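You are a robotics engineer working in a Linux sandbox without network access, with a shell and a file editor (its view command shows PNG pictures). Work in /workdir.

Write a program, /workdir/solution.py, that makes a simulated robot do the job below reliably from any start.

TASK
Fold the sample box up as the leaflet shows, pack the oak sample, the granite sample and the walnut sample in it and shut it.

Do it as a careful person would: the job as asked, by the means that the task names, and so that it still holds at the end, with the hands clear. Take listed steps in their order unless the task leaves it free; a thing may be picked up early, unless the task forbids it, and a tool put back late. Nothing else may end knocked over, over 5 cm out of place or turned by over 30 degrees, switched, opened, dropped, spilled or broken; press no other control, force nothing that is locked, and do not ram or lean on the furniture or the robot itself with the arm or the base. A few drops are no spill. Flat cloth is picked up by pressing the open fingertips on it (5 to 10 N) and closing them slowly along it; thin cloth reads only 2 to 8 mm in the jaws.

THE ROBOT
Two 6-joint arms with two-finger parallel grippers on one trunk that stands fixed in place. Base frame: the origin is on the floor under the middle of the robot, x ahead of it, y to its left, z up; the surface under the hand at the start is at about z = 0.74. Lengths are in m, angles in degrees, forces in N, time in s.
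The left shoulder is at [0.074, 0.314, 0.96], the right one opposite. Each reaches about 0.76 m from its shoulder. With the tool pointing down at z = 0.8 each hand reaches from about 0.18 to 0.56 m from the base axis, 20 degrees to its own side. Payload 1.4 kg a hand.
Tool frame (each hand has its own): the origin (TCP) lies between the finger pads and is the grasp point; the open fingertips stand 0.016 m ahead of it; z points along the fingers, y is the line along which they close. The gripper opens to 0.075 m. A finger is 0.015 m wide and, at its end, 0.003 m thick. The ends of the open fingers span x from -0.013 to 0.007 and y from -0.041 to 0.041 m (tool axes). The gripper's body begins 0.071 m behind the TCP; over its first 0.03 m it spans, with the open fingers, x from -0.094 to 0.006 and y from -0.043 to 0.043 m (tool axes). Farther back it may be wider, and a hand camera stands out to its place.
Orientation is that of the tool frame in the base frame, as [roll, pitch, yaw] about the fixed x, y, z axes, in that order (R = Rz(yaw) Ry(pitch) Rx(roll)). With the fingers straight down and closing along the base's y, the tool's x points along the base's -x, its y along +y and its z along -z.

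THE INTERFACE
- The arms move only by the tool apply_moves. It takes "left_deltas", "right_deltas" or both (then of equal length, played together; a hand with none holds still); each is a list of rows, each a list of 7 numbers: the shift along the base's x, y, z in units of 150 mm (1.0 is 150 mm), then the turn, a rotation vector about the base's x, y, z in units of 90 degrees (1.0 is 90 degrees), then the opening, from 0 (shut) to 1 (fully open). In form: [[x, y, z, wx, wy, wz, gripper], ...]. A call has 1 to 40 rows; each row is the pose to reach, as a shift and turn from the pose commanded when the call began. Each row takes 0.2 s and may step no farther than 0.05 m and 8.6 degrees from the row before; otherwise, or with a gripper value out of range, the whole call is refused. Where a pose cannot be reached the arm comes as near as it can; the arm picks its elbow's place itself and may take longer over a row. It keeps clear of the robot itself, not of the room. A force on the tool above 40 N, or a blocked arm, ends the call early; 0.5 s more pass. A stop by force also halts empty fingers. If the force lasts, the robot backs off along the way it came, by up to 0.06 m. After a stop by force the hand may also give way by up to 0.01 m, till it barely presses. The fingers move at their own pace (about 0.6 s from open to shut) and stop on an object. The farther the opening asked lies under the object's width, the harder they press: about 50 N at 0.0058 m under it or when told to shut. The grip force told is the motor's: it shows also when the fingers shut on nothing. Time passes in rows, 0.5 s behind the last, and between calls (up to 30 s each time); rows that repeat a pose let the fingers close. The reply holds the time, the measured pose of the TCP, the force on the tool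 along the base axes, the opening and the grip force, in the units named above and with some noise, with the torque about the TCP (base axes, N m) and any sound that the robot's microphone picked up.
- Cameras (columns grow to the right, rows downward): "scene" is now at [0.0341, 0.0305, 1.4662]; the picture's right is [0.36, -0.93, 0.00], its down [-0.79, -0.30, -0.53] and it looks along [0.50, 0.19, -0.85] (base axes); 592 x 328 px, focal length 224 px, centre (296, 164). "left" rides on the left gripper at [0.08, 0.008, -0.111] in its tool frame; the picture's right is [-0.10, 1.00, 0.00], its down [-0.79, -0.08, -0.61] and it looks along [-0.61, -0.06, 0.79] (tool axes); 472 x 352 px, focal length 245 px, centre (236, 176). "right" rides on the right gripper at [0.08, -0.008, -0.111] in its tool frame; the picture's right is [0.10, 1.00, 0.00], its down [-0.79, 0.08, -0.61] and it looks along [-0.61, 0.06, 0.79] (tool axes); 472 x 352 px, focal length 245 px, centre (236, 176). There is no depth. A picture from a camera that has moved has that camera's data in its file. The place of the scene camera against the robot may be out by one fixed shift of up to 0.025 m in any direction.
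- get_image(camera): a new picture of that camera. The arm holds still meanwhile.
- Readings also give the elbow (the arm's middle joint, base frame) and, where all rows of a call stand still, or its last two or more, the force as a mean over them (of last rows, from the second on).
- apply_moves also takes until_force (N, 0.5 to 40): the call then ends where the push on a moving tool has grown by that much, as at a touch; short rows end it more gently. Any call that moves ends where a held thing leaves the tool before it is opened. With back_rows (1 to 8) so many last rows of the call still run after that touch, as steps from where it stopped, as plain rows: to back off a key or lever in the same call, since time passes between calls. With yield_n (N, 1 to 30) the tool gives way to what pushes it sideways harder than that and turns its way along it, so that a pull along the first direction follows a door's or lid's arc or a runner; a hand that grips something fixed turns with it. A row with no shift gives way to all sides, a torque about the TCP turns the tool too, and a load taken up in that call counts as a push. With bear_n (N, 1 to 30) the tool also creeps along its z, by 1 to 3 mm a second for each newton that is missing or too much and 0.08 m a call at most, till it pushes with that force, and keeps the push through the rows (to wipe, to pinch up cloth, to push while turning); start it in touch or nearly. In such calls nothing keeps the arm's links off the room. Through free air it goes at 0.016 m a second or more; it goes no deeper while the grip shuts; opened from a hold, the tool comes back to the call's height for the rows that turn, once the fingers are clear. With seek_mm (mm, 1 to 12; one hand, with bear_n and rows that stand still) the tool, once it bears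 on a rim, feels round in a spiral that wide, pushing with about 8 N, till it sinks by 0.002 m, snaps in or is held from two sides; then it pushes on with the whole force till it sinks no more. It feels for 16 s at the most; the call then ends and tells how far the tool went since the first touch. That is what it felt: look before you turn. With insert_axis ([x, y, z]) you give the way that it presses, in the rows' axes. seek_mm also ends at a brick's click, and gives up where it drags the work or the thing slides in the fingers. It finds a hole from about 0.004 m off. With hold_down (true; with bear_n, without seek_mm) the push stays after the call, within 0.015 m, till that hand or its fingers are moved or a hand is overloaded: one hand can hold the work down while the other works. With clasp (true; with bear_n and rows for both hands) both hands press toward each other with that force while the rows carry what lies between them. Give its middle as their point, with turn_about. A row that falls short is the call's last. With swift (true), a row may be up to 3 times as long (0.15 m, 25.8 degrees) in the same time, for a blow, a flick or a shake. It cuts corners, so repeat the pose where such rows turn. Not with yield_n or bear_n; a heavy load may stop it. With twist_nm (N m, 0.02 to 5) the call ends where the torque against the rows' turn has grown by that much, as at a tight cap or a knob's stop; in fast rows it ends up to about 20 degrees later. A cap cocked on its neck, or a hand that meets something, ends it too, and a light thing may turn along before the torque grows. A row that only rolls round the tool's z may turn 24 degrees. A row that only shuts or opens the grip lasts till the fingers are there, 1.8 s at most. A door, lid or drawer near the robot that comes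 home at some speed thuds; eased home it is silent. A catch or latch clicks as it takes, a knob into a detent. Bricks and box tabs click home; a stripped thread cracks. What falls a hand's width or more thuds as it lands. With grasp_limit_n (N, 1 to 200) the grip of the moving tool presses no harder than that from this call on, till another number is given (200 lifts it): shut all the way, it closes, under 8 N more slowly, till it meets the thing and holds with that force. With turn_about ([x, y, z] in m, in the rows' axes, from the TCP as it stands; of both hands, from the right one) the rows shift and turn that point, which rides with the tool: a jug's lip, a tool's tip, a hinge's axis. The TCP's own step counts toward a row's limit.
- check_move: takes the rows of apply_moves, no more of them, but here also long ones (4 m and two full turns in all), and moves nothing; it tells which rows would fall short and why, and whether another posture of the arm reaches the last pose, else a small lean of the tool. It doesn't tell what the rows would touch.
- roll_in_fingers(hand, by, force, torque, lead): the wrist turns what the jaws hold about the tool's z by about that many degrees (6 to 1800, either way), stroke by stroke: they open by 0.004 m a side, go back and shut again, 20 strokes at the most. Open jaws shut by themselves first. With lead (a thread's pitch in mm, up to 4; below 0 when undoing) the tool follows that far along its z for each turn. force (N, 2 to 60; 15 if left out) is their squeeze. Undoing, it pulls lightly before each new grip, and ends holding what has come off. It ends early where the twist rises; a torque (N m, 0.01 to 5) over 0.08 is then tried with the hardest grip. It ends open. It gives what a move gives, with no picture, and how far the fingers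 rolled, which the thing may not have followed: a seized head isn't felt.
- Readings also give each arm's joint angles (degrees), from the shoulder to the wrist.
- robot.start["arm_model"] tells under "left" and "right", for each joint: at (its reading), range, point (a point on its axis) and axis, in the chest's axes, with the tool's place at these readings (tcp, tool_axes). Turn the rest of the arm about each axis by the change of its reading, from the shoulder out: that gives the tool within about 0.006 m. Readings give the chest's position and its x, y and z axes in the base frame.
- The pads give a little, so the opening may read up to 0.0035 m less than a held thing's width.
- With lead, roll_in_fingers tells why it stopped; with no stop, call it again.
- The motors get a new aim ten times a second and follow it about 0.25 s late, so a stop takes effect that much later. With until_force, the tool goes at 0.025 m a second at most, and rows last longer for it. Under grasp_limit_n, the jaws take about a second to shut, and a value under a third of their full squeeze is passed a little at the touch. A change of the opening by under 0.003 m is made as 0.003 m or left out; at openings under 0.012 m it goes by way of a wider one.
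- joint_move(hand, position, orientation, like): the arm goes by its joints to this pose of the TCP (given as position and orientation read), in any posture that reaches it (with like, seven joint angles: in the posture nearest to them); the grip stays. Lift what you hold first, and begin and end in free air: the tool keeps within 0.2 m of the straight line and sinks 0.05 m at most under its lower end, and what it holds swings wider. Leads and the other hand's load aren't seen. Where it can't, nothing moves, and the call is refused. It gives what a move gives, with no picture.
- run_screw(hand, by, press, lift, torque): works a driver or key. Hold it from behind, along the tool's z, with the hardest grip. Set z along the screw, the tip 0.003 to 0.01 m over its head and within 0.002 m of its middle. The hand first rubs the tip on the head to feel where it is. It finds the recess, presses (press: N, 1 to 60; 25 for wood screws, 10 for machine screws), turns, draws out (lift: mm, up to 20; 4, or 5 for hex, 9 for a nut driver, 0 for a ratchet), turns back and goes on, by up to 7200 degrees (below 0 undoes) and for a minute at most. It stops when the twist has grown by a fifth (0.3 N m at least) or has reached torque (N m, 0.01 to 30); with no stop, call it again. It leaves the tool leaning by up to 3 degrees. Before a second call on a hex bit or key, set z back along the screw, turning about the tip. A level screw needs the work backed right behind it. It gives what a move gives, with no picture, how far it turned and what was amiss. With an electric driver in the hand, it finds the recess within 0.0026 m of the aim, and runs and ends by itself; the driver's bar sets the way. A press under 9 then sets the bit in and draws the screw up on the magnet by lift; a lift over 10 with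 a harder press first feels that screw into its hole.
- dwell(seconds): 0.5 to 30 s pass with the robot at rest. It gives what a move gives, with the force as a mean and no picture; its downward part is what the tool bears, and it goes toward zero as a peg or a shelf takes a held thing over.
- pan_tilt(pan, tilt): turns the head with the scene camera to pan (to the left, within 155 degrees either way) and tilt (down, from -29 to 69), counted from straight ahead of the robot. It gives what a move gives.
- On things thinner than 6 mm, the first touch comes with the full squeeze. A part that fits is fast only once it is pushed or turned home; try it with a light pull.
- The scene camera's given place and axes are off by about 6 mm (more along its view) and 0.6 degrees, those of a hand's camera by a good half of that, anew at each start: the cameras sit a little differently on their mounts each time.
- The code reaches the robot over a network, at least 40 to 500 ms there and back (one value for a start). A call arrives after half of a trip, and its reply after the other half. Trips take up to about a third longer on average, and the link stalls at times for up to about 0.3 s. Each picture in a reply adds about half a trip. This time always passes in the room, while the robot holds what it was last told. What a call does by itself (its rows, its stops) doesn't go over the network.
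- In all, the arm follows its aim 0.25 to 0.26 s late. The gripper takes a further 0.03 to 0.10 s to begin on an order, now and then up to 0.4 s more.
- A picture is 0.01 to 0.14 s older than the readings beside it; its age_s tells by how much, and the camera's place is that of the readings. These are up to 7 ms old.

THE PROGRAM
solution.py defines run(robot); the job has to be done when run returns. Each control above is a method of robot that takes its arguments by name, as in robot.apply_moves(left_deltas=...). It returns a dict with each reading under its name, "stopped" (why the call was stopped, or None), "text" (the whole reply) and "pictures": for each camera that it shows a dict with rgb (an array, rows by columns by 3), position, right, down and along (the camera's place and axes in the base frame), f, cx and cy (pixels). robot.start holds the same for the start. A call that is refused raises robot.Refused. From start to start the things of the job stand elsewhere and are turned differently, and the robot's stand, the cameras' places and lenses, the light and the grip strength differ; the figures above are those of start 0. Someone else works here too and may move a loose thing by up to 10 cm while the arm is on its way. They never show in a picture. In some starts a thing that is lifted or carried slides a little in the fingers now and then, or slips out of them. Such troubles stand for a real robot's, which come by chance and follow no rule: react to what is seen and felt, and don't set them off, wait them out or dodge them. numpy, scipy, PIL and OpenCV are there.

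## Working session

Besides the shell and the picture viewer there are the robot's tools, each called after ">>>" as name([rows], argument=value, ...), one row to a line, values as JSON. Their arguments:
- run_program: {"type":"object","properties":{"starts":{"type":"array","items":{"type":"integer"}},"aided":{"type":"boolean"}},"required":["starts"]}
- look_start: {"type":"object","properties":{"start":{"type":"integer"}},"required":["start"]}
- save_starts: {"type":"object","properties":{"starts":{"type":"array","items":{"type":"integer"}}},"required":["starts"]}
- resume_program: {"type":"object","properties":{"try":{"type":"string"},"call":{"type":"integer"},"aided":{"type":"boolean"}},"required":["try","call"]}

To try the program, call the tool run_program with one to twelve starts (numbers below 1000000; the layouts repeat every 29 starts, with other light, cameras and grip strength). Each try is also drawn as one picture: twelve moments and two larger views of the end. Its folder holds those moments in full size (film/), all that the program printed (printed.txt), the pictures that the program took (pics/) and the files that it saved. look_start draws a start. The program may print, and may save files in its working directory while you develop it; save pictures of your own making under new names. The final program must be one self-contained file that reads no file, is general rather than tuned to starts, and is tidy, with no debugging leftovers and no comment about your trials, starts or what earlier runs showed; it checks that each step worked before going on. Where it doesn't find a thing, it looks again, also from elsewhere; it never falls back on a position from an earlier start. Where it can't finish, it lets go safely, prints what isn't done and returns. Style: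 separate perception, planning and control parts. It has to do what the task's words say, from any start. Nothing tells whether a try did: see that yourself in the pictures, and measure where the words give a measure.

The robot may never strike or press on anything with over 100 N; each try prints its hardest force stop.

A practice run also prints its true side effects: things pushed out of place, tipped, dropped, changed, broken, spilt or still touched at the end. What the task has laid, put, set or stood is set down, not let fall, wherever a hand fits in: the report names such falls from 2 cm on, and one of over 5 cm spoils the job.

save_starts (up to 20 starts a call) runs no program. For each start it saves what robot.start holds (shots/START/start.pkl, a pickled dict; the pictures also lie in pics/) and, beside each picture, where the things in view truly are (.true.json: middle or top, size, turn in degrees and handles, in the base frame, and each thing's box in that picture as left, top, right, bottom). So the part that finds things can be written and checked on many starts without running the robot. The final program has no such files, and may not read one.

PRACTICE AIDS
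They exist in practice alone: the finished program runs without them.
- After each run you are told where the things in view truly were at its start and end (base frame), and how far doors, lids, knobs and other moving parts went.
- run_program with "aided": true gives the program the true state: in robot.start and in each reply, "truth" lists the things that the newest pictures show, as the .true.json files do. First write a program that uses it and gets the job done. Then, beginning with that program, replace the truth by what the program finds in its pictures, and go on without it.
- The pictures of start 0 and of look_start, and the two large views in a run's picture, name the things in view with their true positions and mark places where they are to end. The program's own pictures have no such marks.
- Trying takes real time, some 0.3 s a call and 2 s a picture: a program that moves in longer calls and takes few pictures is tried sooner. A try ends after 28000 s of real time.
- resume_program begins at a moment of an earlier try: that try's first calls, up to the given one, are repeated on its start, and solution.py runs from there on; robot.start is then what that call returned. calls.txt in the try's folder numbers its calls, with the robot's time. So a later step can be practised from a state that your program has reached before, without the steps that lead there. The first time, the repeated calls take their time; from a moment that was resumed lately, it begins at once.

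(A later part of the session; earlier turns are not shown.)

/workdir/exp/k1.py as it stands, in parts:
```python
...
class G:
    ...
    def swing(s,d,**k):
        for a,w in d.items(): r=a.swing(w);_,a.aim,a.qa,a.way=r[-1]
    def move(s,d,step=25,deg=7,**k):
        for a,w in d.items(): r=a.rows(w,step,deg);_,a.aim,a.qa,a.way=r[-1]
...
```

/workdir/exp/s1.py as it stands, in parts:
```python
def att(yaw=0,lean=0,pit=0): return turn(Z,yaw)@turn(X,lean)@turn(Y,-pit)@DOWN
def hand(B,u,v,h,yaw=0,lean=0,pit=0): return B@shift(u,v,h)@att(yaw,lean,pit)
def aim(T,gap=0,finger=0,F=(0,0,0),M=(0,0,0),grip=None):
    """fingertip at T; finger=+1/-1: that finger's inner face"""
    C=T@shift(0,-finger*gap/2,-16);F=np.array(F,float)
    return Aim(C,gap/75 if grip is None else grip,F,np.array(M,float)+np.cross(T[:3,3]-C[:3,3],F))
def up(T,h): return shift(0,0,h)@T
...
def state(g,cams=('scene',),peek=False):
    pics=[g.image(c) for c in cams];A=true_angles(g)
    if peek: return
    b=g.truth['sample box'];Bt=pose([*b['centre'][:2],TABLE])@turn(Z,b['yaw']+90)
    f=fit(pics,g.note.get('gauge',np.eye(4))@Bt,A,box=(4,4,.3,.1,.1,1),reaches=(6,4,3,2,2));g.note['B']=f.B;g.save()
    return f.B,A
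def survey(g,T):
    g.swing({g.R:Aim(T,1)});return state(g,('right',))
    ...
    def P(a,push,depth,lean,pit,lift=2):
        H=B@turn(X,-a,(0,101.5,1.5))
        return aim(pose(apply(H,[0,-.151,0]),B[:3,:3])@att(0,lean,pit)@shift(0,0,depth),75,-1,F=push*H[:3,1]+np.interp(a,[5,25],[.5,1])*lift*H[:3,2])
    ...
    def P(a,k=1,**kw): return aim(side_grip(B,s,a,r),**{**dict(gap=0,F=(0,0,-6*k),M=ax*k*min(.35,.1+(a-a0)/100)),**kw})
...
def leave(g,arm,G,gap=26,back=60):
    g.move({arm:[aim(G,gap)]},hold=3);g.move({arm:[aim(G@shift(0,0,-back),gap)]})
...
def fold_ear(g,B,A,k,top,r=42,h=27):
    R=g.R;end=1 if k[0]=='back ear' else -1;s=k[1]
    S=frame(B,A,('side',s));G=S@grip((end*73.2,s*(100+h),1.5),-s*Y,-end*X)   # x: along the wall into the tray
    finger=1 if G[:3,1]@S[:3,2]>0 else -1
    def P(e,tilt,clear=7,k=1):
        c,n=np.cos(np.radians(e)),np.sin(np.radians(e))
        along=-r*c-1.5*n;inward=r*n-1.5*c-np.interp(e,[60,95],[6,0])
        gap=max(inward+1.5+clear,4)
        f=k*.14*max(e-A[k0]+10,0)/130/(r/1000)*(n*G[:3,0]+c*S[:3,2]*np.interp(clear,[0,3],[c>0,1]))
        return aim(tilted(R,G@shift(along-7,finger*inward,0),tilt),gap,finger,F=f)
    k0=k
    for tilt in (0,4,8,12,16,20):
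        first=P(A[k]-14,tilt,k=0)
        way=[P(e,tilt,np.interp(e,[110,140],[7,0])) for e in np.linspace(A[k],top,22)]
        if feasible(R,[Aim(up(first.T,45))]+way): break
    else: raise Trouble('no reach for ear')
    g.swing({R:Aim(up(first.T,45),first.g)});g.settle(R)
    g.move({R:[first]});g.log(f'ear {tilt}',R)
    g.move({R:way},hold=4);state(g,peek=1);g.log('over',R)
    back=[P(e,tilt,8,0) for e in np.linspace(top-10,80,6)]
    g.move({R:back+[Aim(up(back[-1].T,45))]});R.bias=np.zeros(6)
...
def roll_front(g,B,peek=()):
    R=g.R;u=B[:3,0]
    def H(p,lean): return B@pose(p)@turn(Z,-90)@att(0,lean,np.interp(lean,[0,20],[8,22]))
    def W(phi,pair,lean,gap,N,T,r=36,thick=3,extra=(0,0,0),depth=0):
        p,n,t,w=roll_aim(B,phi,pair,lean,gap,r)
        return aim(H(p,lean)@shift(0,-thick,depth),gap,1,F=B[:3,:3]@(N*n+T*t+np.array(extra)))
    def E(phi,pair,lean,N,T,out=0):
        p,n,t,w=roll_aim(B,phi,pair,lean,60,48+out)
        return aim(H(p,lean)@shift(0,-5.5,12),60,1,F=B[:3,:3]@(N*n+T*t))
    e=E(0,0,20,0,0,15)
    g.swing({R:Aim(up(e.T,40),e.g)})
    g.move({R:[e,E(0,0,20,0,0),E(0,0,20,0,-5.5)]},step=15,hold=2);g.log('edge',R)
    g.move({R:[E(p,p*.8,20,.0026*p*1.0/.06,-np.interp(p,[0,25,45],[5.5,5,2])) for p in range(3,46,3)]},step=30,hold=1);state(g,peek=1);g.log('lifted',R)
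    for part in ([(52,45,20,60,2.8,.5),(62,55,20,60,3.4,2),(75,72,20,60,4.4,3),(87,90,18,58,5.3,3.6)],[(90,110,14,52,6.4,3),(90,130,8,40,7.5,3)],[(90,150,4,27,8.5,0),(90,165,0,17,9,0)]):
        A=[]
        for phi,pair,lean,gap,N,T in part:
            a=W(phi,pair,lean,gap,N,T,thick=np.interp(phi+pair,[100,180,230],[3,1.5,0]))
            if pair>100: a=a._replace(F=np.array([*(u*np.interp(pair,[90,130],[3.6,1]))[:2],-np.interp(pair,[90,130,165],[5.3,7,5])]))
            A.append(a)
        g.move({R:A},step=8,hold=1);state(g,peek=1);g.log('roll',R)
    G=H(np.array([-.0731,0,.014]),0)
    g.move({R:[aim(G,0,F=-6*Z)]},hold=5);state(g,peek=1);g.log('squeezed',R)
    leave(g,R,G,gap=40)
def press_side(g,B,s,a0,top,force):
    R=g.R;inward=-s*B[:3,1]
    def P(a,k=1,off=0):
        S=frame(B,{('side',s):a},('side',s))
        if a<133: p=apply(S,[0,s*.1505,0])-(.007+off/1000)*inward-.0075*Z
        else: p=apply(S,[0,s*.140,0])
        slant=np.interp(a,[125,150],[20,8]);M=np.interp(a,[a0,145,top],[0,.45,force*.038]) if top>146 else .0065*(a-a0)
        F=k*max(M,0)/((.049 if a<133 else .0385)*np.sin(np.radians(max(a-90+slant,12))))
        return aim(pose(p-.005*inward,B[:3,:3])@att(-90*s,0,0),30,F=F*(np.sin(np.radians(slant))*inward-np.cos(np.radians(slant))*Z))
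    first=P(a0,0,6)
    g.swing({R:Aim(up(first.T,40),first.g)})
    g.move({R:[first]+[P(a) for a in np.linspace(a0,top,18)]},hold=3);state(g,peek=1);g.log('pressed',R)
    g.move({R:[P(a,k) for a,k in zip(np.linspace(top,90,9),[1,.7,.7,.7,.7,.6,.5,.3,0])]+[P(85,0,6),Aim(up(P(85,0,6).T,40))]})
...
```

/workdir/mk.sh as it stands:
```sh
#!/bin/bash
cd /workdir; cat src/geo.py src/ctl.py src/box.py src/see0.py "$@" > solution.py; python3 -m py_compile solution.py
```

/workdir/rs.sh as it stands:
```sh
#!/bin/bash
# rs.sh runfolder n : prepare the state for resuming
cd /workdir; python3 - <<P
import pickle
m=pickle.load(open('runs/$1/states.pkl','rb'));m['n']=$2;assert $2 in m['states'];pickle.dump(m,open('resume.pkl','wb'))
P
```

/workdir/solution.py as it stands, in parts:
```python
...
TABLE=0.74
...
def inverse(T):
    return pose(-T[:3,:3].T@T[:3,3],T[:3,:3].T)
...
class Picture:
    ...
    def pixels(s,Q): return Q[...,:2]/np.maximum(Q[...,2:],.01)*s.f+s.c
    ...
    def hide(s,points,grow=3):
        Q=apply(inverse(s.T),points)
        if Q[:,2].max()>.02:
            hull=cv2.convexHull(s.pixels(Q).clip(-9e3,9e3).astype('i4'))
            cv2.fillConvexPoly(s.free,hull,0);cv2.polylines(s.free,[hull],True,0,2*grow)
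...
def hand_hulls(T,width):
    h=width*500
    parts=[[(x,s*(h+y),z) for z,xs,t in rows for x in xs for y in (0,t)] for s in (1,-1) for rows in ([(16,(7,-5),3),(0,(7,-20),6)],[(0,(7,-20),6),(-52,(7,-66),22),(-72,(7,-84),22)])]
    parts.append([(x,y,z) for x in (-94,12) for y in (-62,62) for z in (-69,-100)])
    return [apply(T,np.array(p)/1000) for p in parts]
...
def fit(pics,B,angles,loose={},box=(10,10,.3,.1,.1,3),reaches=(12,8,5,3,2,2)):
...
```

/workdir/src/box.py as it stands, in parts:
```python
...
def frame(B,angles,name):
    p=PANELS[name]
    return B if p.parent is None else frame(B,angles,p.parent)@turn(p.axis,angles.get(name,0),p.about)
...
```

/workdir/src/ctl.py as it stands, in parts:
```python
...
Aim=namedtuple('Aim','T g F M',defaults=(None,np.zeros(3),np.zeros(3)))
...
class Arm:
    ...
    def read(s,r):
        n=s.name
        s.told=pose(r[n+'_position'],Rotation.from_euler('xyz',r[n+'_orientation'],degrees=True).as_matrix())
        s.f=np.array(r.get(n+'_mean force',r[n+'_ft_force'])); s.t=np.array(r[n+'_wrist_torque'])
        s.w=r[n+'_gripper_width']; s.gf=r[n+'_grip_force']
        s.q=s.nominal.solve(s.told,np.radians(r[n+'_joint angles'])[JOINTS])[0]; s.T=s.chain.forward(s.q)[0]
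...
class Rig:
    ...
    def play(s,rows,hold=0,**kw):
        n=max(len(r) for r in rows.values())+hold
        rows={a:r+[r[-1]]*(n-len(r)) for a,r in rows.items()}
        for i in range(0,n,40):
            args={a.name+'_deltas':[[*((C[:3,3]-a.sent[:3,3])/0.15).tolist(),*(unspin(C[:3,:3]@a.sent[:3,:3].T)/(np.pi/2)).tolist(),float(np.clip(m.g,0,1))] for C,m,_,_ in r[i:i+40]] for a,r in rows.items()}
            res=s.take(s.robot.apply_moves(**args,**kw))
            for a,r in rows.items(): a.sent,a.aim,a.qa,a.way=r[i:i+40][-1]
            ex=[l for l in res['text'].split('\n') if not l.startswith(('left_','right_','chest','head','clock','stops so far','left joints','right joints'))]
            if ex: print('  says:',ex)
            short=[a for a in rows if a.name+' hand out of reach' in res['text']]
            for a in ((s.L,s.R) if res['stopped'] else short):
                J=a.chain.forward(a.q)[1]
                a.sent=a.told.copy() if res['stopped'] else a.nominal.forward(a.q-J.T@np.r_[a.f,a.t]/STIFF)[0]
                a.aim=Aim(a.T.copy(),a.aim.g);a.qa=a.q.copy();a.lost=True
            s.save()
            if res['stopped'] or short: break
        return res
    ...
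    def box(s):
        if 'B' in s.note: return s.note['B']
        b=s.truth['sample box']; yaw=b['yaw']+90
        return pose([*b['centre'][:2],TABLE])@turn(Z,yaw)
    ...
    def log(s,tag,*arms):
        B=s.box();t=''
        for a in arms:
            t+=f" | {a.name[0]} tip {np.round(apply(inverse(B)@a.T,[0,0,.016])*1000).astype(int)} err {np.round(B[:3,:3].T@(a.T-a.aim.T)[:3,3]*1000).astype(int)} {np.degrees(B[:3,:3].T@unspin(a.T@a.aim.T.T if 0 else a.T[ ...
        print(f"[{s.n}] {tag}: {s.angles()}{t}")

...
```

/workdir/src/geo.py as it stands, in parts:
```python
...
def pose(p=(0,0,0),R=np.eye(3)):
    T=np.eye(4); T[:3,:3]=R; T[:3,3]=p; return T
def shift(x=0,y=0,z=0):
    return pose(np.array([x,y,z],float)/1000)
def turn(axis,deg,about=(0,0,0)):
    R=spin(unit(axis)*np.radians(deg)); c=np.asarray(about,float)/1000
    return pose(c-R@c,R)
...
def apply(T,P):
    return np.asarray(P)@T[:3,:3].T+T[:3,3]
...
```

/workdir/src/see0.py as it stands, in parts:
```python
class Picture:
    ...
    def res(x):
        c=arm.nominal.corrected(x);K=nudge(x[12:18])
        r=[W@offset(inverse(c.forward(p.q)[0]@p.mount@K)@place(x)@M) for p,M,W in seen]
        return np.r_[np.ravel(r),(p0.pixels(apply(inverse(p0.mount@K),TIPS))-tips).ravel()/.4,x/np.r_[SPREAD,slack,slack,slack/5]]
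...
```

>>> resume_program(try="046_start2", call=114, aided=true)

```text
start 2: the program ran to its end; ended at 386 s after 45 calls; force stops 0; side effects: sample box lid is still touched; picture: runs/047_start2/film.png
truly, at the start (base frame, m): sample box middle [0.454, -0.297, 0.741], turned -126.0 degrees; oak sample middle [0.657, 0.135, 0.758], turned -178.0 degrees; sample box inside top [0.456, -0.298, 0.743], turned -126.0 degrees; granite sample middle [0.661, 0.029, 0.758], turned -178.0 degrees; walnut sample middle [0.665, -0.077, 0.758], turned -178.0 degrees; orange work t-shirt middle [0.437, 0.073, 0.751], its own corners (two of the hem, then the upper outer ends) [[0.392, 0.23, 0.749], [0.484, 0.23, 0.75], [0.537, 0.128, 0.75], [0.336, 0.128, 0.75]], the middle of its top edge [0.437, 0.256, 0.742], 28% lying open; sample box inner wall middle [0.328, -0.204, 0.741], turned to -0.0 degrees (shut 90.0, open 0.0); sample box wall top middle [0.35, -0.22, 0.741], turned to -0.0 degrees (shut 90.0, open 0.0); sample box front wall middle [0.373, -0.236, 0.741], turned to -0.0 degrees (shut 90.0, open 0.0); sample box right front ear middle [0.297, -0.337, 0.741], turned to -0.0 degrees (shut 90.0, open 0.0); sample box left front ear middle [0.447, -0.134, 0.741], turned to -0.0 degrees (shut 90.0, open 0.0); sample box right side middle [0.379, -0.398, 0.741], turned to 0.0 degrees (shut 90.0, open 0.0); sample box left side middle [0.529, -0.195, 0.741], turned to 0.0 degrees (shut 90.0, open 0.0); sample box back wall middle [0.536, -0.357, 0.741], turned to -0.0 degrees (shut 90.0, open 0.0); sample box right back ear middle [0.461, -0.458, 0.741], turned to 0.0 degrees (shut 90.0, open 0.0); sample box left back ear middle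 [0.61, -0.255, 0.741], turned to 0.0 degrees (shut 90.0, open 0.0)
truly, at the end (base frame, m): sample box middle [0.345, -0.422, 0.742], turned -1.0 degrees; oak sample middle [0.657, 0.135, 0.758], turned -178.0 degrees; sample box inside top [0.345, -0.42, 0.743], turned -1.0 degrees; granite sample middle [0.661, 0.029, 0.758], turned -178.0 degrees; walnut sample middle [0.665, -0.077, 0.758], turned -178.0 degrees; sample box lid flap middle [0.348, -0.133, 0.742], turned to 0.1 degrees (shut 90.0, open 0.0); sample box lid middle [0.347, -0.224, 0.741], turned to 0.0 degrees (shut 90.0, open 0.0); sample box inner wall middle [0.344, -0.511, 0.803], turned to 35.8 degrees (shut 90.0, open 0.0); sample box wall top middle [0.344, -0.529, 0.783], turned to 50.2 degrees (shut 90.0, open 0.0); sample box left lid wing middle [0.232, -0.22, 0.742], turned to 1.3 degrees (shut 90.0, open 0.0); sample box front wall middle [0.344, -0.514, 0.76], turned to 50.3 degrees (shut 90.0, open 0.0); sample box right lid wing middle [0.463, -0.222, 0.742], turned to 0.0 degrees (shut 90.0, open 0.0); sample box right front ear middle [0.417, -0.496, 0.767], turned to 88.7 degrees (shut 90.0, open 0.0); sample box left front ear middle [0.273, -0.494, 0.765], turned to 89.7 degrees (shut 90.0, open 0.0); sample box back wall middle [0.346, -0.32, 0.742], turned to -0.1 degrees (shut 90.0, open 0.0); sample box right side middle [0.447, -0.423, 0.766], turned to 88.7 degrees (shut 90.0, open 0.0)
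truly, parts that move: sample box inner wall turns from 90 (shut) to 0 (open) degrees: -0 at the start, -1.1 to 71.1 on the way, 35.8 at the end; sample box wall top turns from 90 (shut) to 0 (open) degrees: -0 at the start, -0.9 to 97.9 on the way, 50.2 at the end; sample box front wall turns from 90 (shut) to 0 (open) degrees: -0 at the start, -1 to 91.7 on the way, 50.3 at the end; sample box right front ear turns from 90 (shut) to 0 (open) degrees: -0 at the start, -41.1 to 164.3 on the way, 88.7 at the end; sample box left front ear turns from 90 (shut) to 0 (open) degrees: -0 at the start, -53.9 to 165.3 on the way, 89.7 at the end; sample box right side turns from 90 (shut) to 0 (open) degrees: 0 at the start, 0 to 152.5 on the way, 88.7 at the end; sample box left side turns from 90 (shut) to 0 (open) degrees: 0 at the start, 0 to 153.1 on the way, 91.5 at the end; sample box back wall turns from 90 (shut) to 0 (open) degrees: -0 at the start, -0.1 to 1.8 on the way, -0.1 at the end
[118] took: box [0.405, -0.277, 0.741] -2.0 t0 RFE=-22 RS=88 LS=91 RBE=-22 LBE=-30 | r tip [  29 -101   24] err [-1  1 -1] [0 0 0] F [-1  0  2] w2
[119] slid: box [0.346, -0.421, 0.742] 89.0 t0 RFE=-22 RS=88 LS=91 RBE=-22 LBE=-30 | r tip [  49 -113   24] err [-3  0 -2] [0 1 0] F [ 5 -1 -2] w2
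[125] turned: box [0.346, -0.421, 0.742] 90.0 t0 RFE=-22 LFE=-30 RS=88 LS=91 RBE=-22 LBE=-30
[127] hold: box [0.346, -0.421, 0.742] 90.0 t0 LFE=-30 LS=91 RBE=-22 LBE=-30 | l tip [254   6  -1] err [ 4  6 -5] [ 1 -1  0] F [ 2  1 11] w0
[130] ear 0: box [0.346, -0.421, 0.742] 90.0 t0 LFE=-30 LS=91 LBE=-30 | r tip [-110  141   26] err [ 0  1 -1] [0 0 0] F [0 0 2] w5
[132] over: box [0.347, -0.421, 0.742] 90.0 t0 LFE=165 LS=85 LBE=-30 | r tip [-31  95  28] err [10  1  1] [ 0 -2  0] F [-3 -1 -1] w17
[135] ear done: box [0.347, -0.421, 0.742] 90.0 t0 LFE=90 RS=88 LS=85
[138] ear 0: box [0.347, -0.421, 0.742] 90.0 t0 RFE=-21 RS=88 LBE=-30 | r tip [-114 -133   23] err [ 0  3 -3] [0 0 0] F [5 8 0] w4
[140] over: box [0.346, -0.421, 0.742] 90.0 t0 RFE=164 RS=84 RBE=-22 | r tip [-32 -95  27] err [8 1 0] [ 0 -2  0] F [1 5 1] w17
[143] ear done: box [0.346, -0.421, 0.742] 90.0 t0 RFE=89 LFE=90 RS=83 LS=85
[145] edge: box [0.346, -0.421, 0.742] 90.0 t0 RFE=89 LFE=90 LBE=-30 | r tip [-205   -2  -28] err [ 5  3 -5] [ 0 -1  0] F [-6  2 -2] w60
[147] lifted: box [0.346, -0.421, 0.744] 90.0 t2 IW=10 WT=12 FW=42 RFE=89 LFE=90 BW=2 LBE=-30 | r tip [-164   -2   62] err [-11   2  -5] [0 2 0] F [-8 -1  0] w60
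[149] roll: box [0.346, -0.421, 0.741] 90.0 t0 IW=12 WT=69 FW=92 RFE=107 LFE=107 RS=84 LS=84 | r tip [-71  -1  52] err [-3 -1  2] [-1  0  0] F [-7 -2  4] w57
[151] roll: box [0.346, -0.421, 0.741] 90.0 t0 IW=23 WT=75 FW=91 RFE=106 LFE=105 RS=89 LS=88 | r tip [-65  -1  48] err [-3 -1 19] [-1  0 -1] F [-3  1 19] w40
[153] roll: box [0.346, -0.421, 0.741] 90.0 t0 IW=60 WT=98 FW=89 RFE=90 LFE=90 RS=91 LS=92 | r tip [-69  -3  29] err [-2 -3 11] [-1  0 -1] F [ 0  4 14] w18
[155] squeezed: box [0.346, -0.421, 0.741] 90.0 t0 IW=71 WT=90 FW=89 RFE=90 LFE=90 RS=89 LS=92 | r tip [-72  -2  29] err [ 1 -1 15] [ 0 -1 -1] F [ 2  3 17] w16
[159] rolled: box [0.345, -0.422, 0.742] 89.0 t0 IW=36 WT=50 RFE=89 RS=89 LS=92 LBE=-30
```

```bash
cd /workdir; python3 - <<'P'
s=open('exp/s1.py').read()
a=s.index("    for part in ([(52,45");b=s.index("def press_side")
s=s[:a]+'''    def V(u,z,lean,gap,fu,fz): return aim(H(np.array([u,0,z])/1000,lean),gap,1,F=B[:3,:3]@[fu,0,fz])
    way=[W(phi,pair,lean,gap,N,T,thick=np.interp(phi+pair,[100,180,230],[3,1.5,0])) for phi,pair,lean,gap,N,T in [(52,45,20,60,2.8,.5),(62,55,20,60,3.4,1),(75,72,20,60,4.4,1)]]
    for part in (way+[V(-46,61,16,52,1.5,-6)],[V(-47,50,6,39,.5,-9),V(-48,40,0,34,-1.5,-9)],[V(-48,20,0,34,-3,-7),V(-48,7,0,34,-3,-5)]):
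        g.move({R:part},step=6,hold=1);state(g,peek=1);g.log('roll',R)
    G=H(np.array([-.0731,0,.008]),0)
    g.move({R:[aim(G,6,F=-3*Z),aim(G,0,F=-3*Z)]},step=3,hold=5);state(g,peek=1);g.log('squeezed',R)
    leave(g,R,G,gap=40)
'''+s[b:]
s=s.replace("back=[P(e,tilt,8,0) for e in np.linspace(top-10,80,6)]","back=[P(e,tilt,-1.5,k) for e,k in zip(np.linspace(top-10,95,6),np.linspace(.8,0,6))]+[P(80,tilt,8,0)]")
open('exp/s1.py','w').write(s)
P
cat > exp/r.py <<'E'
def run(robot):
    g=Rig(robot);L,R=g.L,g.R;B=g.box()
    roll_front(g,B);B,A=survey(g,hand(B,-60,0,150,-90,0,10));g.log('rolled')
E
./mk.sh exp/s1.py exp/r.py; ./rs.sh 047_start2 143
```

```text
(no output)
```

>>> resume_program(try="047_start2", call=143, aided=true)

```text
start 2: the program ran to its end; ended at 389 s after 16 calls; force stops 0; side effects: sample box front is still touched; sample box lid is still touched; picture: runs/048_start2/film.png
truly, at the start (base frame, m): sample box middle [0.454, -0.297, 0.741], turned -126.0 degrees; oak sample middle [0.657, 0.135, 0.758], turned -178.0 degrees; sample box inside top [0.456, -0.298, 0.743], turned -126.0 degrees; granite sample middle [0.661, 0.029, 0.758], turned -178.0 degrees; walnut sample middle [0.665, -0.077, 0.758], turned -178.0 degrees; orange work t-shirt middle [0.437, 0.073, 0.751], its own corners (two of the hem, then the upper outer ends) [[0.392, 0.23, 0.749], [0.484, 0.23, 0.75], [0.537, 0.128, 0.75], [0.336, 0.128, 0.75]], the middle of its top edge [0.437, 0.256, 0.742], 28% lying open; sample box inner wall middle [0.328, -0.204, 0.741], turned to -0.0 degrees (shut 90.0, open 0.0); sample box wall top middle [0.35, -0.22, 0.741], turned to -0.0 degrees (shut 90.0, open 0.0); sample box front wall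 middle [0.373, -0.236, 0.741], turned to -0.0 degrees (shut 90.0, open 0.0); sample box right front ear middle [0.297, -0.337, 0.741], turned to -0.0 degrees (shut 90.0, open 0.0); sample box left front ear middle [0.447, -0.134, 0.741], turned to -0.0 degrees (shut 90.0, open 0.0); sample box right side middle [0.379, -0.398, 0.741], turned to 0.0 degrees (shut 90.0, open 0.0); sample box left side middle [0.529, -0.195, 0.741], turned to 0.0 degrees (shut 90.0, open 0.0); sample box back wall middle [0.536, -0.357, 0.741], turned to -0.0 degrees (shut 90.0, open 0.0); sample box right back ear middle [0.461, -0.458, 0.741], turned to 0.0 degrees (shut 90.0, open 0.0); sample box left back ear middle [0.61, -0.255, 0.741], turned to 0.0 degrees (shut 90.0, open 0.0)
truly, at the end (base frame, m): sample box middle [0.347, -0.403, 0.808], turned 0.0 degrees; oak sample middle [0.657, 0.135, 0.758], turned -178.0 degrees; sample box inside top [0.347, -0.401, 0.808], turned 0.0 degrees; granite sample middle [0.661, 0.029, 0.758], turned -178.0 degrees; walnut sample middle [0.665, -0.077, 0.758], turned -178.0 degrees; sample box lid flap middle [0.348, -0.132, 0.741], turned to 1.4 degrees (shut 90.0, open 0.0); sample box front wall middle [0.347, -0.457, 0.874], turned to 79.7 degrees (shut 90.0, open 0.0); sample box wall top middle [0.347, -0.445, 0.899], turned to 8.1 degrees (shut 90.0, open 0.0); sample box lid middle [0.348, -0.224, 0.743], turned to 22.8 degrees (shut 90.0, open 0.0); sample box inner wall middle [0.347, -0.43, 0.922], turned to 1.5 degrees (shut 90.0, open 0.0); sample box left lid wing middle [0.232, -0.22, 0.743], turned to 1.3 degrees (shut 90.0, open 0.0); sample box right lid wing middle [0.463, -0.221, 0.743], turned to 0.0 degrees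 (shut 90.0, open 0.0); sample box back wall middle [0.347, -0.318, 0.755], turned to 10.1 degrees (shut 90.0, open 0.0); sample box left side middle [0.242, -0.389, 0.828], turned to 81.5 degrees (shut 90.0, open 0.0); sample box right side middle [0.448, -0.39, 0.829], turned to 90.5 degrees (shut 90.0, open 0.0); sample box left back ear middle [0.229, -0.31, 0.772], turned to -29.6 degrees (shut 90.0, open 0.0)
truly, parts that move: sample box inner wall turns from 90 (shut) to 0 (open) degrees: -0 at the start, -0.6 to 12.2 on the way, 1.5 at the end; sample box wall top turns from 90 (shut) to 0 (open) degrees: -0 at the start, -0.5 to 21.2 on the way, 8.1 at the end; sample box front wall turns from 90 (shut) to 0 (open) degrees: -0 at the start, -1 to 93.4 on the way, 79.7 at the end; sample box right front ear turns from 90 (shut) to 0 (open) degrees: -0 at the start, -21.5 to 164.3 on the way, 89.7 at the end; sample box left front ear turns from 90 (shut) to 0 (open) degrees: -0 at the start, -0 to 120.8 on the way, 91 at the end; sample box right side turns from 90 (shut) to 0 (open) degrees: 0 at the start, 0 to 90.5 on the way, 90.5 at the end; sample box left side turns from 90 (shut) to 0 (open) degrees: 0 at the start, 0 to 91.5 on the way, 81.5 at the end; sample box back wall turns from 90 (shut) to 0 (open) degrees: -0 at the start, -0.1 to 10.1 on the way, 10.1 at the end
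[145] edge: box [0.346, -0.421, 0.743] 90.0 t1 RFE=89 LFE=90 LBE=-30 | r tip [-205   -1  -25] err [ 5  3 -3] [ 0 -1  0] F [-11  -1  -2] w60
[147] lifted: box [0.346, -0.421, 0.744] 90.0 t2 IW=10 WT=12 FW=43 RFE=89 LFE=90 BW=2 LBE=-30 | r tip [-162   -2   62] err [-9  2 -5] [0 2 0] F [-7 -2  0] w60
[149] roll: box [0.346, -0.421, 0.741] 90.0 t0 IW=2 WT=5 FW=92 RFE=105 LFE=106 RS=84 LS=85 | r tip [-101   -5   56] err [-28  -5   2] [-2  6 -1] F [-7  0  5] w51
[151] roll: box [0.346, -0.421, 0.741] 90.0 t0 IW=11 WT=14 FW=92 RFE=107 LFE=107 RS=84 LS=85 | r tip [-98  -4  43] err [-31  -4   3] [-1  7  0] F [-5  1  9] w33
[153] roll: box [0.346, -0.421, 0.741] 90.0 t0 IW=11 WT=20 FW=92 RFE=112 LFE=114 RS=84 LS=84 | r tip [-108   -9   23] err [-41  -8  16] [-1  9  0] F [-5  1 11] w33
[155] squeezed: box [0.346, -0.421, 0.742] 90.0 t1 IW=12 WT=21 FW=92 RFE=109 LFE=111 RS=84 LS=84 | r tip [-93  -8  12] err [-19  -7   4] [-2  4  0] F [-1  2  3] w0
[159] rolled: box [0.347, -0.403, 0.808] 90.0 t34 WT=8 FW=80 RFE=90 LFE=91 LS=82 BW=10 L=23
```

```bash
cd /workdir; cat >> exp/s1.py <<'E'
def roll_front(g,B):
    R=g.R;f=np.interp
    def H(p,lean): return B@pose(p)@turn(Z,-90)@att(0,lean,f(lean,[0,20],[8,22]))
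    def W(phi,wt,iw,r,N,T,lean=20,gap=60,thick=0,depth=0):
        F=frame(np.eye(4),{'front':phi,'top':wt,'inner':iw},'inner');p=apply(F,[-(132.4+r)/1000,0,0])
        return aim(H(p,lean)@shift(-7*(depth==0),-thick,depth),gap,1,F=B[:3,:3]@(N*F[:3,2]-T*F[:3,0]))
    def E(phi,N,T,out=0): return W(phi,min(.4*phi,12),min(.4*phi,10),48+out,N,T,thick=5.5,depth=12)
    def V(u,z,lean,gap,fu,fz): return aim(H(np.array([u,0,z])/1000,lean),gap,1,F=B[:3,:3]@[fu,0,fz])
    e=E(0,0,0,15)
    g.swing({R:Aim(up(e.T,40),e.g)})
    g.move({R:[e,E(0,0,0),E(0,0,-5.5)]},step=15,hold=2);g.log('edge',R)
    parts=[[E(p,f(p,[0,25,65],[0,1.5,3]),-f(p,[0,25,45,65],[5.5,5,2,0])) for p in range(3,64,3)],
      [W(p,12,10,36,3.5,0,thick=2.5) for p in (70,77,84,90)]+[W(91,wt,12,36,f(wt,[14,25],[5,6.5]),0,thick=f(wt,[12,60],[2.5,1])) for wt in (16,24,32,40,48,56)],
      [W(phi,wt,12,35,7,T,lean,gap) for phi,wt,T,lean,gap in ((90,63,-1,18,56),(87,72,-1,14,50))],
      [V(-43,50,6,42,.5,-8),V(-44,40,0,38,-1.5,-8)],[V(-45,20,0,37,-3,-7),V(-45,7,0,37,-3,-4)]]
    for part in parts:
        g.move({R:part},step=8,hold=1);state(g,peek=1);g.log('roll',R)
    G=H(np.array([-.0731,0,.008]),0)
    g.move({R:[aim(G,6,F=-3*Z),aim(G,0,F=-3*Z)]},step=3,hold=5);state(g,peek=1);g.log('squeezed',R)
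    leave(g,R,G,gap=40)
E
./mk.sh exp/s1.py exp/r.py; ./rs.sh 047_start2 143
```

```text
(no output)
```

>>> resume_program(try="047_start2", call=143, aided=true)

```text
start 2: the program ran to its end; ended at 391 s after 18 calls; force stops 0; side effects: sample box lid is still touched; picture: runs/049_start2/film.png
truly, at the start (base frame, m): sample box middle [0.454, -0.297, 0.741], turned -126.0 degrees; oak sample middle [0.657, 0.135, 0.758], turned -178.0 degrees; sample box inside top [0.456, -0.298, 0.743], turned -126.0 degrees; granite sample middle [0.661, 0.029, 0.758], turned -178.0 degrees; walnut sample middle [0.665, -0.077, 0.758], turned -178.0 degrees; orange work t-shirt middle [0.437, 0.073, 0.751], its own corners (two of the hem, then the upper outer ends) [[0.392, 0.23, 0.749], [0.484, 0.23, 0.75], [0.537, 0.128, 0.75], [0.336, 0.128, 0.75]], the middle of its top edge [0.437, 0.256, 0.742], 28% lying open; sample box inner wall middle [0.328, -0.204, 0.741], turned to -0.0 degrees (shut 90.0, open 0.0); sample box wall top middle [0.35, -0.22, 0.741], turned to -0.0 degrees (shut 90.0, open 0.0); sample box front wall middle [0.373, -0.236, 0.741], turned to -0.0 degrees (shut 90.0, open 0.0); sample box right front ear middle [0.297, -0.337, 0.741], turned to -0.0 degrees (shut 90.0, open 0.0); sample box left front ear middle [0.447, -0.134, 0.741], turned to -0.0 degrees (shut 90.0, open 0.0); sample box right side middle [0.379, -0.398, 0.741], turned to 0.0 degrees (shut 90.0, open 0.0); sample box left side middle [0.529, -0.195, 0.741], turned to 0.0 degrees (shut 90.0, open 0.0); sample box back wall middle [0.536, -0.357, 0.741], turned to -0.0 degrees (shut 90.0, open 0.0); sample box right back ear middle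 [0.461, -0.458, 0.741], turned to 0.0 degrees (shut 90.0, open 0.0); sample box left back ear middle [0.61, -0.255, 0.741], turned to 0.0 degrees (shut 90.0, open 0.0)
truly, at the end (base frame, m): sample box middle [0.346, -0.422, 0.742], turned 0.0 degrees; oak sample middle [0.657, 0.135, 0.758], turned -178.0 degrees; sample box inside top [0.346, -0.421, 0.743], turned 0.0 degrees; granite sample middle [0.661, 0.029, 0.758], turned -178.0 degrees; walnut sample middle [0.665, -0.077, 0.758], turned -178.0 degrees; sample box lid flap middle [0.348, -0.133, 0.742], turned to 0.1 degrees (shut 90.0, open 0.0); sample box lid middle [0.348, -0.225, 0.741], turned to -0.0 degrees (shut 90.0, open 0.0); sample box wall top middle [0.346, -0.496, 0.792], turned to 69.8 degrees (shut 90.0, open 0.0); sample box inner wall middle [0.346, -0.492, 0.769], turned to 108.2 degrees (shut 90.0, open 0.0); sample box left lid wing middle [0.232, -0.221, 0.742], turned to 1.3 degrees (shut 90.0, open 0.0); sample box front wall middle [0.346, -0.499, 0.766], turned to 89.8 degrees (shut 90.0, open 0.0); sample box right lid wing middle [0.463, -0.223, 0.742], turned to 0.0 degrees (shut 90.0, open 0.0); sample box back wall middle [0.347, -0.321, 0.742], turned to -0.0 degrees (shut 90.0, open 0.0); sample box left side middle [0.245, -0.421, 0.766], turned to 91.5 degrees (shut 90.0, open 0.0); sample box right side middle [0.447, -0.423, 0.766], turned to 90.5 degrees (shut 90.0, open 0.0); sample box right back ear middle [0.458, -0.324, 0.766], turned to -21.5 degrees (shut 90.0, open 0.0)
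truly, parts that move: sample box inner wall turns from 90 (shut) to 0 (open) degrees: -0 at the start, -0.6 to 109.6 on the way, 108.2 at the end; sample box wall top turns from 90 (shut) to 0 (open) degrees: -0 at the start, -0.4 to 98 on the way, 69.8 at the end; sample box front wall turns from 90 (shut) to 0 (open) degrees: -0 at the start, -1 to 91.5 on the way, 89.8 at the end; sample box right front ear turns from 90 (shut) to 0 (open) degrees: -0 at the start, -0 to 110.2 on the way, 89.6 at the end; sample box left front ear turns from 90 (shut) to 0 (open) degrees: -0 at the start, -0 to 104.9 on the way, 89.6 at the end; sample box right side turns from 90 (shut) to 0 (open) degrees: 0 at the start, 0 to 91.6 on the way, 90.5 at the end; sample box left side turns from 90 (shut) to 0 (open) degrees: 0 at the start, 0 to 91.6 on the way, 91.5 at the end; sample box back wall turns from 90 (shut) to 0 (open) degrees: -0 at the start, -0 to 2.6 on the way, -0 at the end
[145] edge: box [0.346, -0.421, 0.742] 90.0 t0 RFE=89 LFE=90 RBE=-22 | r tip [-205   -1  -28] err [ 5  3 -6] [ 0 -1  0] F [-6  1 -2] w60
[147] roll: box [0.346, -0.421, 0.745] 90.0 t3 IW=6 WT=7 FW=65 RFE=89 LFE=90 LS=85 BW=3 | r tip [-132   -2   77] err [4 3 0] [ 0 -1  0] F [-8 -3  0] w60
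[149] roll: box [0.346, -0.421, 0.741] 90.0 t0 IW=12 WT=56 FW=92 RFE=110 LFE=105 RS=85 LS=84 | r tip [-77  -2  57] err [-9  4 -3] [1 2 0] F [-5  0  5] w60
[151] roll: box [0.346, -0.421, 0.741] 90.0 t0 IW=13 WT=66 FW=91 RFE=106 LFE=102 RS=85 LS=84 | r tip [-72  -2  55] err [-9  4 -1] [1 2 0] F [-5 -1  6] w50
[153] roll: box [0.346, -0.421, 0.741] 90.0 t0 IW=16 WT=97 FW=91 RFE=96 LFE=96 RS=92 LS=92 | r tip [-69  -1  43] err [-6 -1  3] [-1  1  0] F [ 0 -1 11] w38
[155] roll: box [0.346, -0.421, 0.741] 90.0 t0 IW=54 WT=98 FW=90 RFE=92 LFE=92 RS=92 LS=92 | r tip [-68   4   5] err [-4  4 -2] [1 1 0] F [3 0 5] w38
[157] squeezed: box [0.346, -0.422, 0.742] 90.0 t0 IW=110 WT=71 FW=90 RFE=90 LFE=90 RS=90 LS=92 | r tip [-75   3   5] err [-2  3 -3] [0 0 0] F [2 2 2] w8
[161] rolled: box [0.346, -0.422, 0.742] 90.0 t0 IW=108 WT=70 FW=90 RS=90 LS=92 RBE=-22
```

```bash
cd /workdir; ls runs/049_start2/pics | tail -4; tail -8 runs/049_start2/calls.txt; python3 - <<'P'
import cv2,glob,numpy as np
fs=sorted(glob.glob('runs/049_start2/pics/*right.png'));i=cv2.imread(fs[-1])[::-1,::-1]
j=cv2.imread(sorted(glob.glob('runs/049_start2/film/*'))[-1]);print(j.shape)
i=cv2.resize((255*(i/255.)**.7).astype('u1'),None,fx=2,fy=2,interpolation=cv2.INTER_CUBIC)
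cv2.imwrite('v/a.png',i)
P
```

```text
200_scene.json
200_scene.png
204_right.json
204_right.png
154 383.4 s apply_moves
155 383.6 s get_image
156 386.5 s apply_moves
157 386.6 s get_image
158 388.0 s apply_moves
159 389.5 s apply_moves
160 390.7 s apply_moves
161 390.8 s get_image
(400, 640, 3)
```

View /workdir/v/a.png

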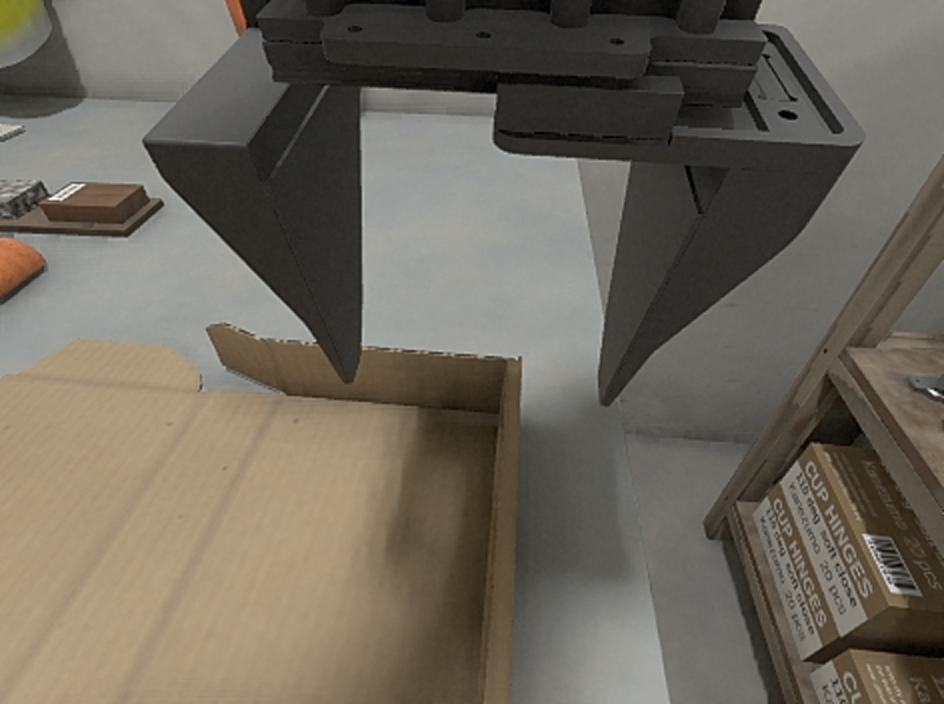

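```bash
cd /workdir; python3 - <<'P'
import cv2,glob,numpy as np
fs=sorted(glob.glob('runs/029_start2/pics/*right.png'));print(len(fs))
i=cv2.imread(fs[7])[::-1,::-1];j=cv2.imread(fs[4])[::-1,::-1]
i=np.hstack([i,j])
i=cv2.resize((255*(i/255.)**.7).astype('u1'),None,fx=1.6,fy=1.6,interpolation=cv2.INTER_CUBIC)
cv2.imwrite('v/a.png',i)
s=open('src/ctl.py').read()
s=s.replace("""            ex=[l for l in res['text'].split('\\n') if not l.startswith(('left_','right_','chest','head','clock','stops so far','left joints','right joints'))]
            if ex: print('  says:',ex)
""","")
s=s.replace("""        s.n+=1
""","""        s.n+=1
        ex=[l for l in r.get('text','').split('\\n') if l and not l.startswith(('left_','right_','chest','head pan','clock','stops so far','left joints','right joints'))]
        if ex and 'pictures' in r and not r['pictures'] or any('click' in l or 'thud' in l for l in ex): print('  says:',ex)
""")
open('src/ctl.py','w').write(s)
P
cat > exp/r.py <<'E'
def run(robot):
    g=Rig(robot);L,R=g.L,g.R;B=g.box()
    print(list(robot.start))
    for v in (0,):
        T=hand(B,-72,v,54,0,0,0)@turn(Z,0)
        T=hand(B,-72,v,54,-90+60,0,0)
        g.swing({R:aim(up(T,30),0)});g.move({R:[aim(T,0),aim(T,0,F=-15*Z)]},hold=3);state(g,peek=1);g.log('press',R)
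        g.move({R:[aim(T,0,F=-30*Z)]},hold=3);state(g,peek=1);g.log('press',R);print(g.last['text'])
        g.move({R:[aim(T,0),aim(up(T,40),0)]})
    B,A=survey(g,hand(B,-20,0,110,-90,30,10));g.log('rolled')
E
./mk.sh exp/s1.py exp/r.py; ./rs.sh 049_start2 161
```

```text
10
```

View /workdir/v/a.png

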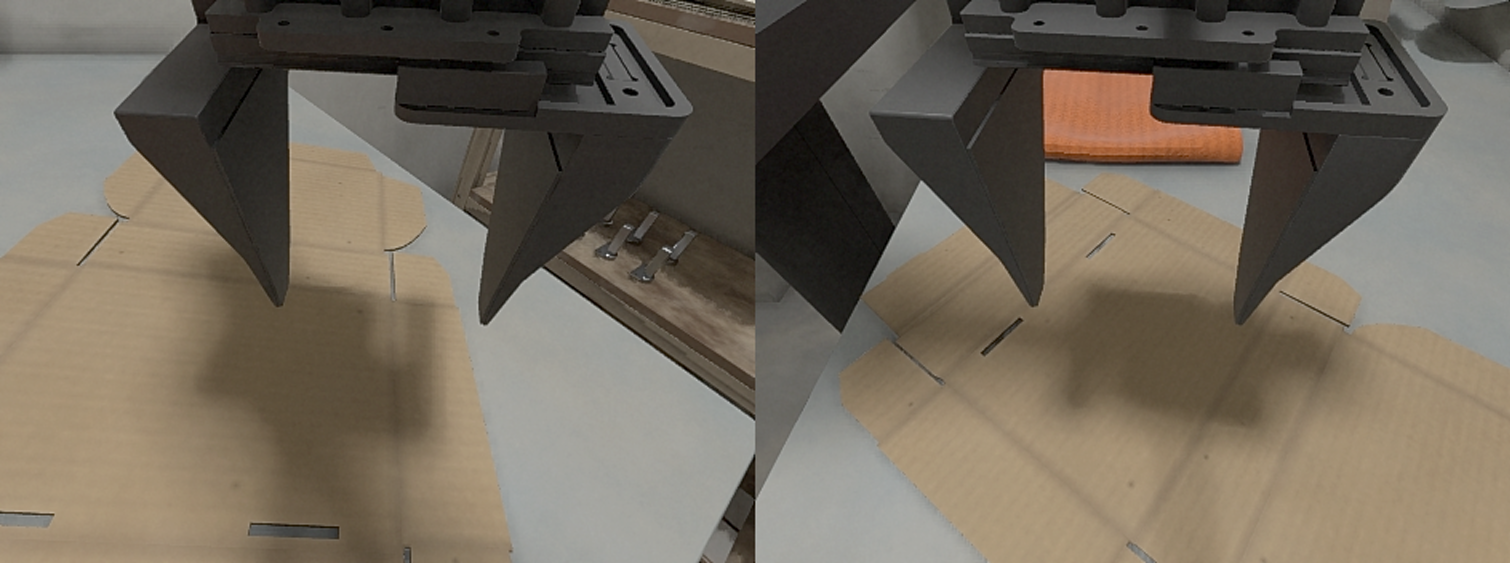

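>>> resume_program(try="049_start2", call=161, aided=true)

```text
start 2: the program ran to its end; ended at 404 s after 8 calls; force stops 0; side effects: sample box lid is still touched; picture: runs/050_start2/film.png
truly, at the start (base frame, m): sample box middle [0.454, -0.297, 0.741], turned -126.0 degrees; oak sample middle [0.657, 0.135, 0.758], turned -178.0 degrees; sample box inside top [0.456, -0.298, 0.743], turned -126.0 degrees; granite sample middle [0.661, 0.029, 0.758], turned -178.0 degrees; walnut sample middle [0.665, -0.077, 0.758], turned -178.0 degrees; orange work t-shirt middle [0.437, 0.073, 0.751], its own corners (two of the hem, then the upper outer ends) [[0.392, 0.23, 0.749], [0.484, 0.23, 0.75], [0.537, 0.128, 0.75], [0.336, 0.128, 0.75]], the middle of its top edge [0.437, 0.256, 0.742], 28% lying open; sample box inner wall middle [0.328, -0.204, 0.741], turned to -0.0 degrees (shut 90.0, open 0.0); sample box wall top middle [0.35, -0.22, 0.741], turned to -0.0 degrees (shut 90.0, open 0.0); sample box front wall middle [0.373, -0.236, 0.741], turned to -0.0 degrees (shut 90.0, open 0.0); sample box right front ear middle [0.297, -0.337, 0.741], turned to -0.0 degrees (shut 90.0, open 0.0); sample box left front ear middle [0.447, -0.134, 0.741], turned to -0.0 degrees (shut 90.0, open 0.0); sample box right side middle [0.379, -0.398, 0.741], turned to 0.0 degrees (shut 90.0, open 0.0); sample box left side middle [0.529, -0.195, 0.741], turned to 0.0 degrees (shut 90.0, open 0.0); sample box back wall middle [0.536, -0.357, 0.741], turned to -0.0 degrees (shut 90.0, open 0.0); sample box right back ear middle [0.461, -0.458, 0.741], turned to 0.0 degrees (shut 90.0, open 0.0); sample box left back ear middle [0.61,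 -0.255, 0.741], turned to 0.0 degrees (shut 90.0, open 0.0)
truly, at the end (base frame, m): sample box middle [0.346, -0.422, 0.742], turned 0.0 degrees; oak sample middle [0.657, 0.135, 0.758], turned -178.0 degrees; sample box inside top [0.346, -0.421, 0.743], turned 0.0 degrees; granite sample middle [0.661, 0.029, 0.758], turned -178.0 degrees; walnut sample middle [0.665, -0.077, 0.758], turned -178.0 degrees; sample box lid flap middle [0.348, -0.133, 0.742], turned to 0.1 degrees (shut 90.0, open 0.0); sample box lid middle [0.348, -0.225, 0.741], turned to -0.0 degrees (shut 90.0, open 0.0); sample box wall top middle [0.346, -0.496, 0.792], turned to 70.1 degrees (shut 90.0, open 0.0); sample box inner wall middle [0.346, -0.491, 0.769], turned to 106.8 degrees (shut 90.0, open 0.0); sample box front wall middle [0.346, -0.499, 0.766], turned to 89.6 degrees (shut 90.0, open 0.0); sample box left lid wing middle [0.232, -0.221, 0.742], turned to 1.2 degrees (shut 90.0, open 0.0); sample box right side middle [0.447, -0.423, 0.766], turned to 90.4 degrees (shut 90.0, open 0.0); sample box left side middle [0.245, -0.422, 0.766], turned to 91.5 degrees (shut 90.0, open 0.0); sample box right lid wing middle [0.463, -0.223, 0.742], turned to 0.0 degrees (shut 90.0, open 0.0); sample box back wall middle [0.347, -0.321, 0.742], turned to -0.0 degrees (shut 90.0, open 0.0); sample box right back ear middle [0.458, -0.324, 0.766], turned to -21.5 degrees (shut 90.0, open 0.0)
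truly, parts that move: sample box inner wall turns from 90 (shut) to 0 (open) degrees: -0 at the start, -0.6 to 109.6 on the way, 106.8 at the end; sample box wall top turns from 90 (shut) to 0 (open) degrees: -0 at the start, -0.4 to 98 on the way, 70.1 at the end; sample box front wall turns from 90 (shut) to 0 (open) degrees: -0 at the start, -1 to 91.5 on the way, 89.6 at the end; sample box right front ear turns from 90 (shut) to 0 (open) degrees: -0 at the start, -0 to 110.2 on the way, 89.6 at the end; sample box left front ear turns from 90 (shut) to 0 (open) degrees: -0 at the start, -0 to 104.9 on the way, 89.6 at the end; sample box right side turns from 90 (shut) to 0 (open) degrees: 0 at the start, 0 to 91.6 on the way, 90.4 at the end; sample box left side turns from 90 (shut) to 0 (open) degrees: 0 at the start, 0 to 91.6 on the way, 91.5 at the end; sample box back wall turns from 90 (shut) to 0 (open) degrees: -0 at the start, -0 to 2.6 on the way, -0 at the end
['stopped', 'text', 'clock', 'left_position', 'left_orientation', 'left_ft_force', 'left_wrist_torque', 'left_gripper_width', 'left_grip_force', 'left_joint angles', 'left_elbow', 'right_position', 'right_orientation', 'right_ft_force', 'right_wrist_torque', 'right_gripper_width', 'right_grip_force', 'right_joint angles', 'right_elbow', 'chest position', 'chest axes', 'head pan, tilt', 'taken', 'truth', 'pictures', 'arm_model']
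[164] press: box [0.346, -0.422, 0.742] 90.0 t0 IW=107 WT=70 FW=90 RS=90 LS=92 RBE=-22 | r tip [-70   2  54] err [2 2 0] [1 0 0] F [ 0  0 17] w0
[166] press: box [0.346, -0.422, 0.742] 90.0 t0 IW=107 WT=71 FW=90 RS=90 LS=92 RBE=-22 | r tip [-66   6  48] err [ 5  6 -6] [ 1 -1  0] F [ 0  1 29] w0
clock: 397.7
left_position: [0.3314, -0.1729, 0.7657]
left_orientation: [-148.0, -2.3, -148.6]
left_ft_force: [-1.7, 0.9, 11.3]
left_mean force: [-0.45, 1.59, 10.82]
left_wrist_torque: [0.06, 0.04, -0.04]
left_gripper_width: 0.0
left_grip_force: 42.2
left_joint angles: [54.2, 50.6, 0.0, 92.5, 5.1, 85.7, 87.5]
left_elbow: [0.1911, 0.118, 1.127]
right_position: [0.3419, -0.4855, 0.8027]
right_orientation: [176.1, -0.9, -118.0]
right_ft_force: [-1.2, 0.1, 28.7]
right_mean force: [-0.62, -0.19, 28.86]
right_wrist_torque: [0.01, -0.33, 0.01]
right_gripper_width: 0.0
right_grip_force: 38.5
right_joint angles: [-25.5, 29.2, 0.0, 110.6, 44.1, 90.8, -87.4]
right_elbow: [0.194, -0.364, 1.1898]
right joints allow a turn about the tool's z of: [220.0, -20.0]
chest position: [-0.0003, 0.0004, 0.9601]
chest axes: [[1.0, 0.0, 0.0004], [0.0, 1.0, -0.0005], [-0.0004, 0.0005, 1.0]]
head pan, tilt: [-25.0, 54.9]
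[169] rolled: box [0.346, -0.422, 0.742] 90.0 t0 IW=107 WT=70 FW=90 RS=90 LS=92 RBE=-22
```

```bash
cd /workdir; cat > v/t.py <<'P'
exec(open('/workdir/solution.py').read())
F=pickle.load(open('runs/029_start2/film.pkl','rb'))
out=[]
for e in F:
    if e['cam']!='right' or not e['truth']: continue
    b=[t for t in e['truth'] if t['name']=='sample box']
    if not b: continue
    b=b[0];B=pose([*b['centre'][:2],TABLE])@turn(Z,b['yaw']+90)
    p=Picture(e['raw']);p.spread=np.array([20]*3+[4]*3);p.T=e['T']
    for T,w,j in e['hands'][1:]:
        for h in hand_hulls(T,w): p.hide(h,8)
    f=fit([p],B,{},box=[1e-3]*6,reaches=(30,20,12,8,5,3,2,2))
    k=6
    u,v=np.meshgrid(np.arange(-100,-55,1/k),np.arange(-110,110,1/k),indexing='ij')
    P=np.stack([u,v,0*u+3],-1)/1000
    x=p.pixels(apply(inverse(f.cameras[0])@B,P)).astype('f4')
    im=cv2.remap(p.rgb,x[...,0],x[...,1],cv2.INTER_CUBIC)[...,::-1].copy()
    if (im.sum(2)>0).mean()<.8: continue
    for uu in (-76.5,-70): 
        for c in range(0,im.shape[1],40): cv2.line(im,(c,int((uu+100)*k)),(c+6,int((uu+100)*k)),(0,0,255),1)
    print(e['n'],f.share);out.append(im)
cv2.imwrite('v/a.png',np.vstack(out[:3]))
P
python3 v/t.py
```

```text
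5 (np.int64(143), 156)
11 (np.int64(127), 137)
13 (np.int64(158), 172)
28 (np.int64(128), 131)
```

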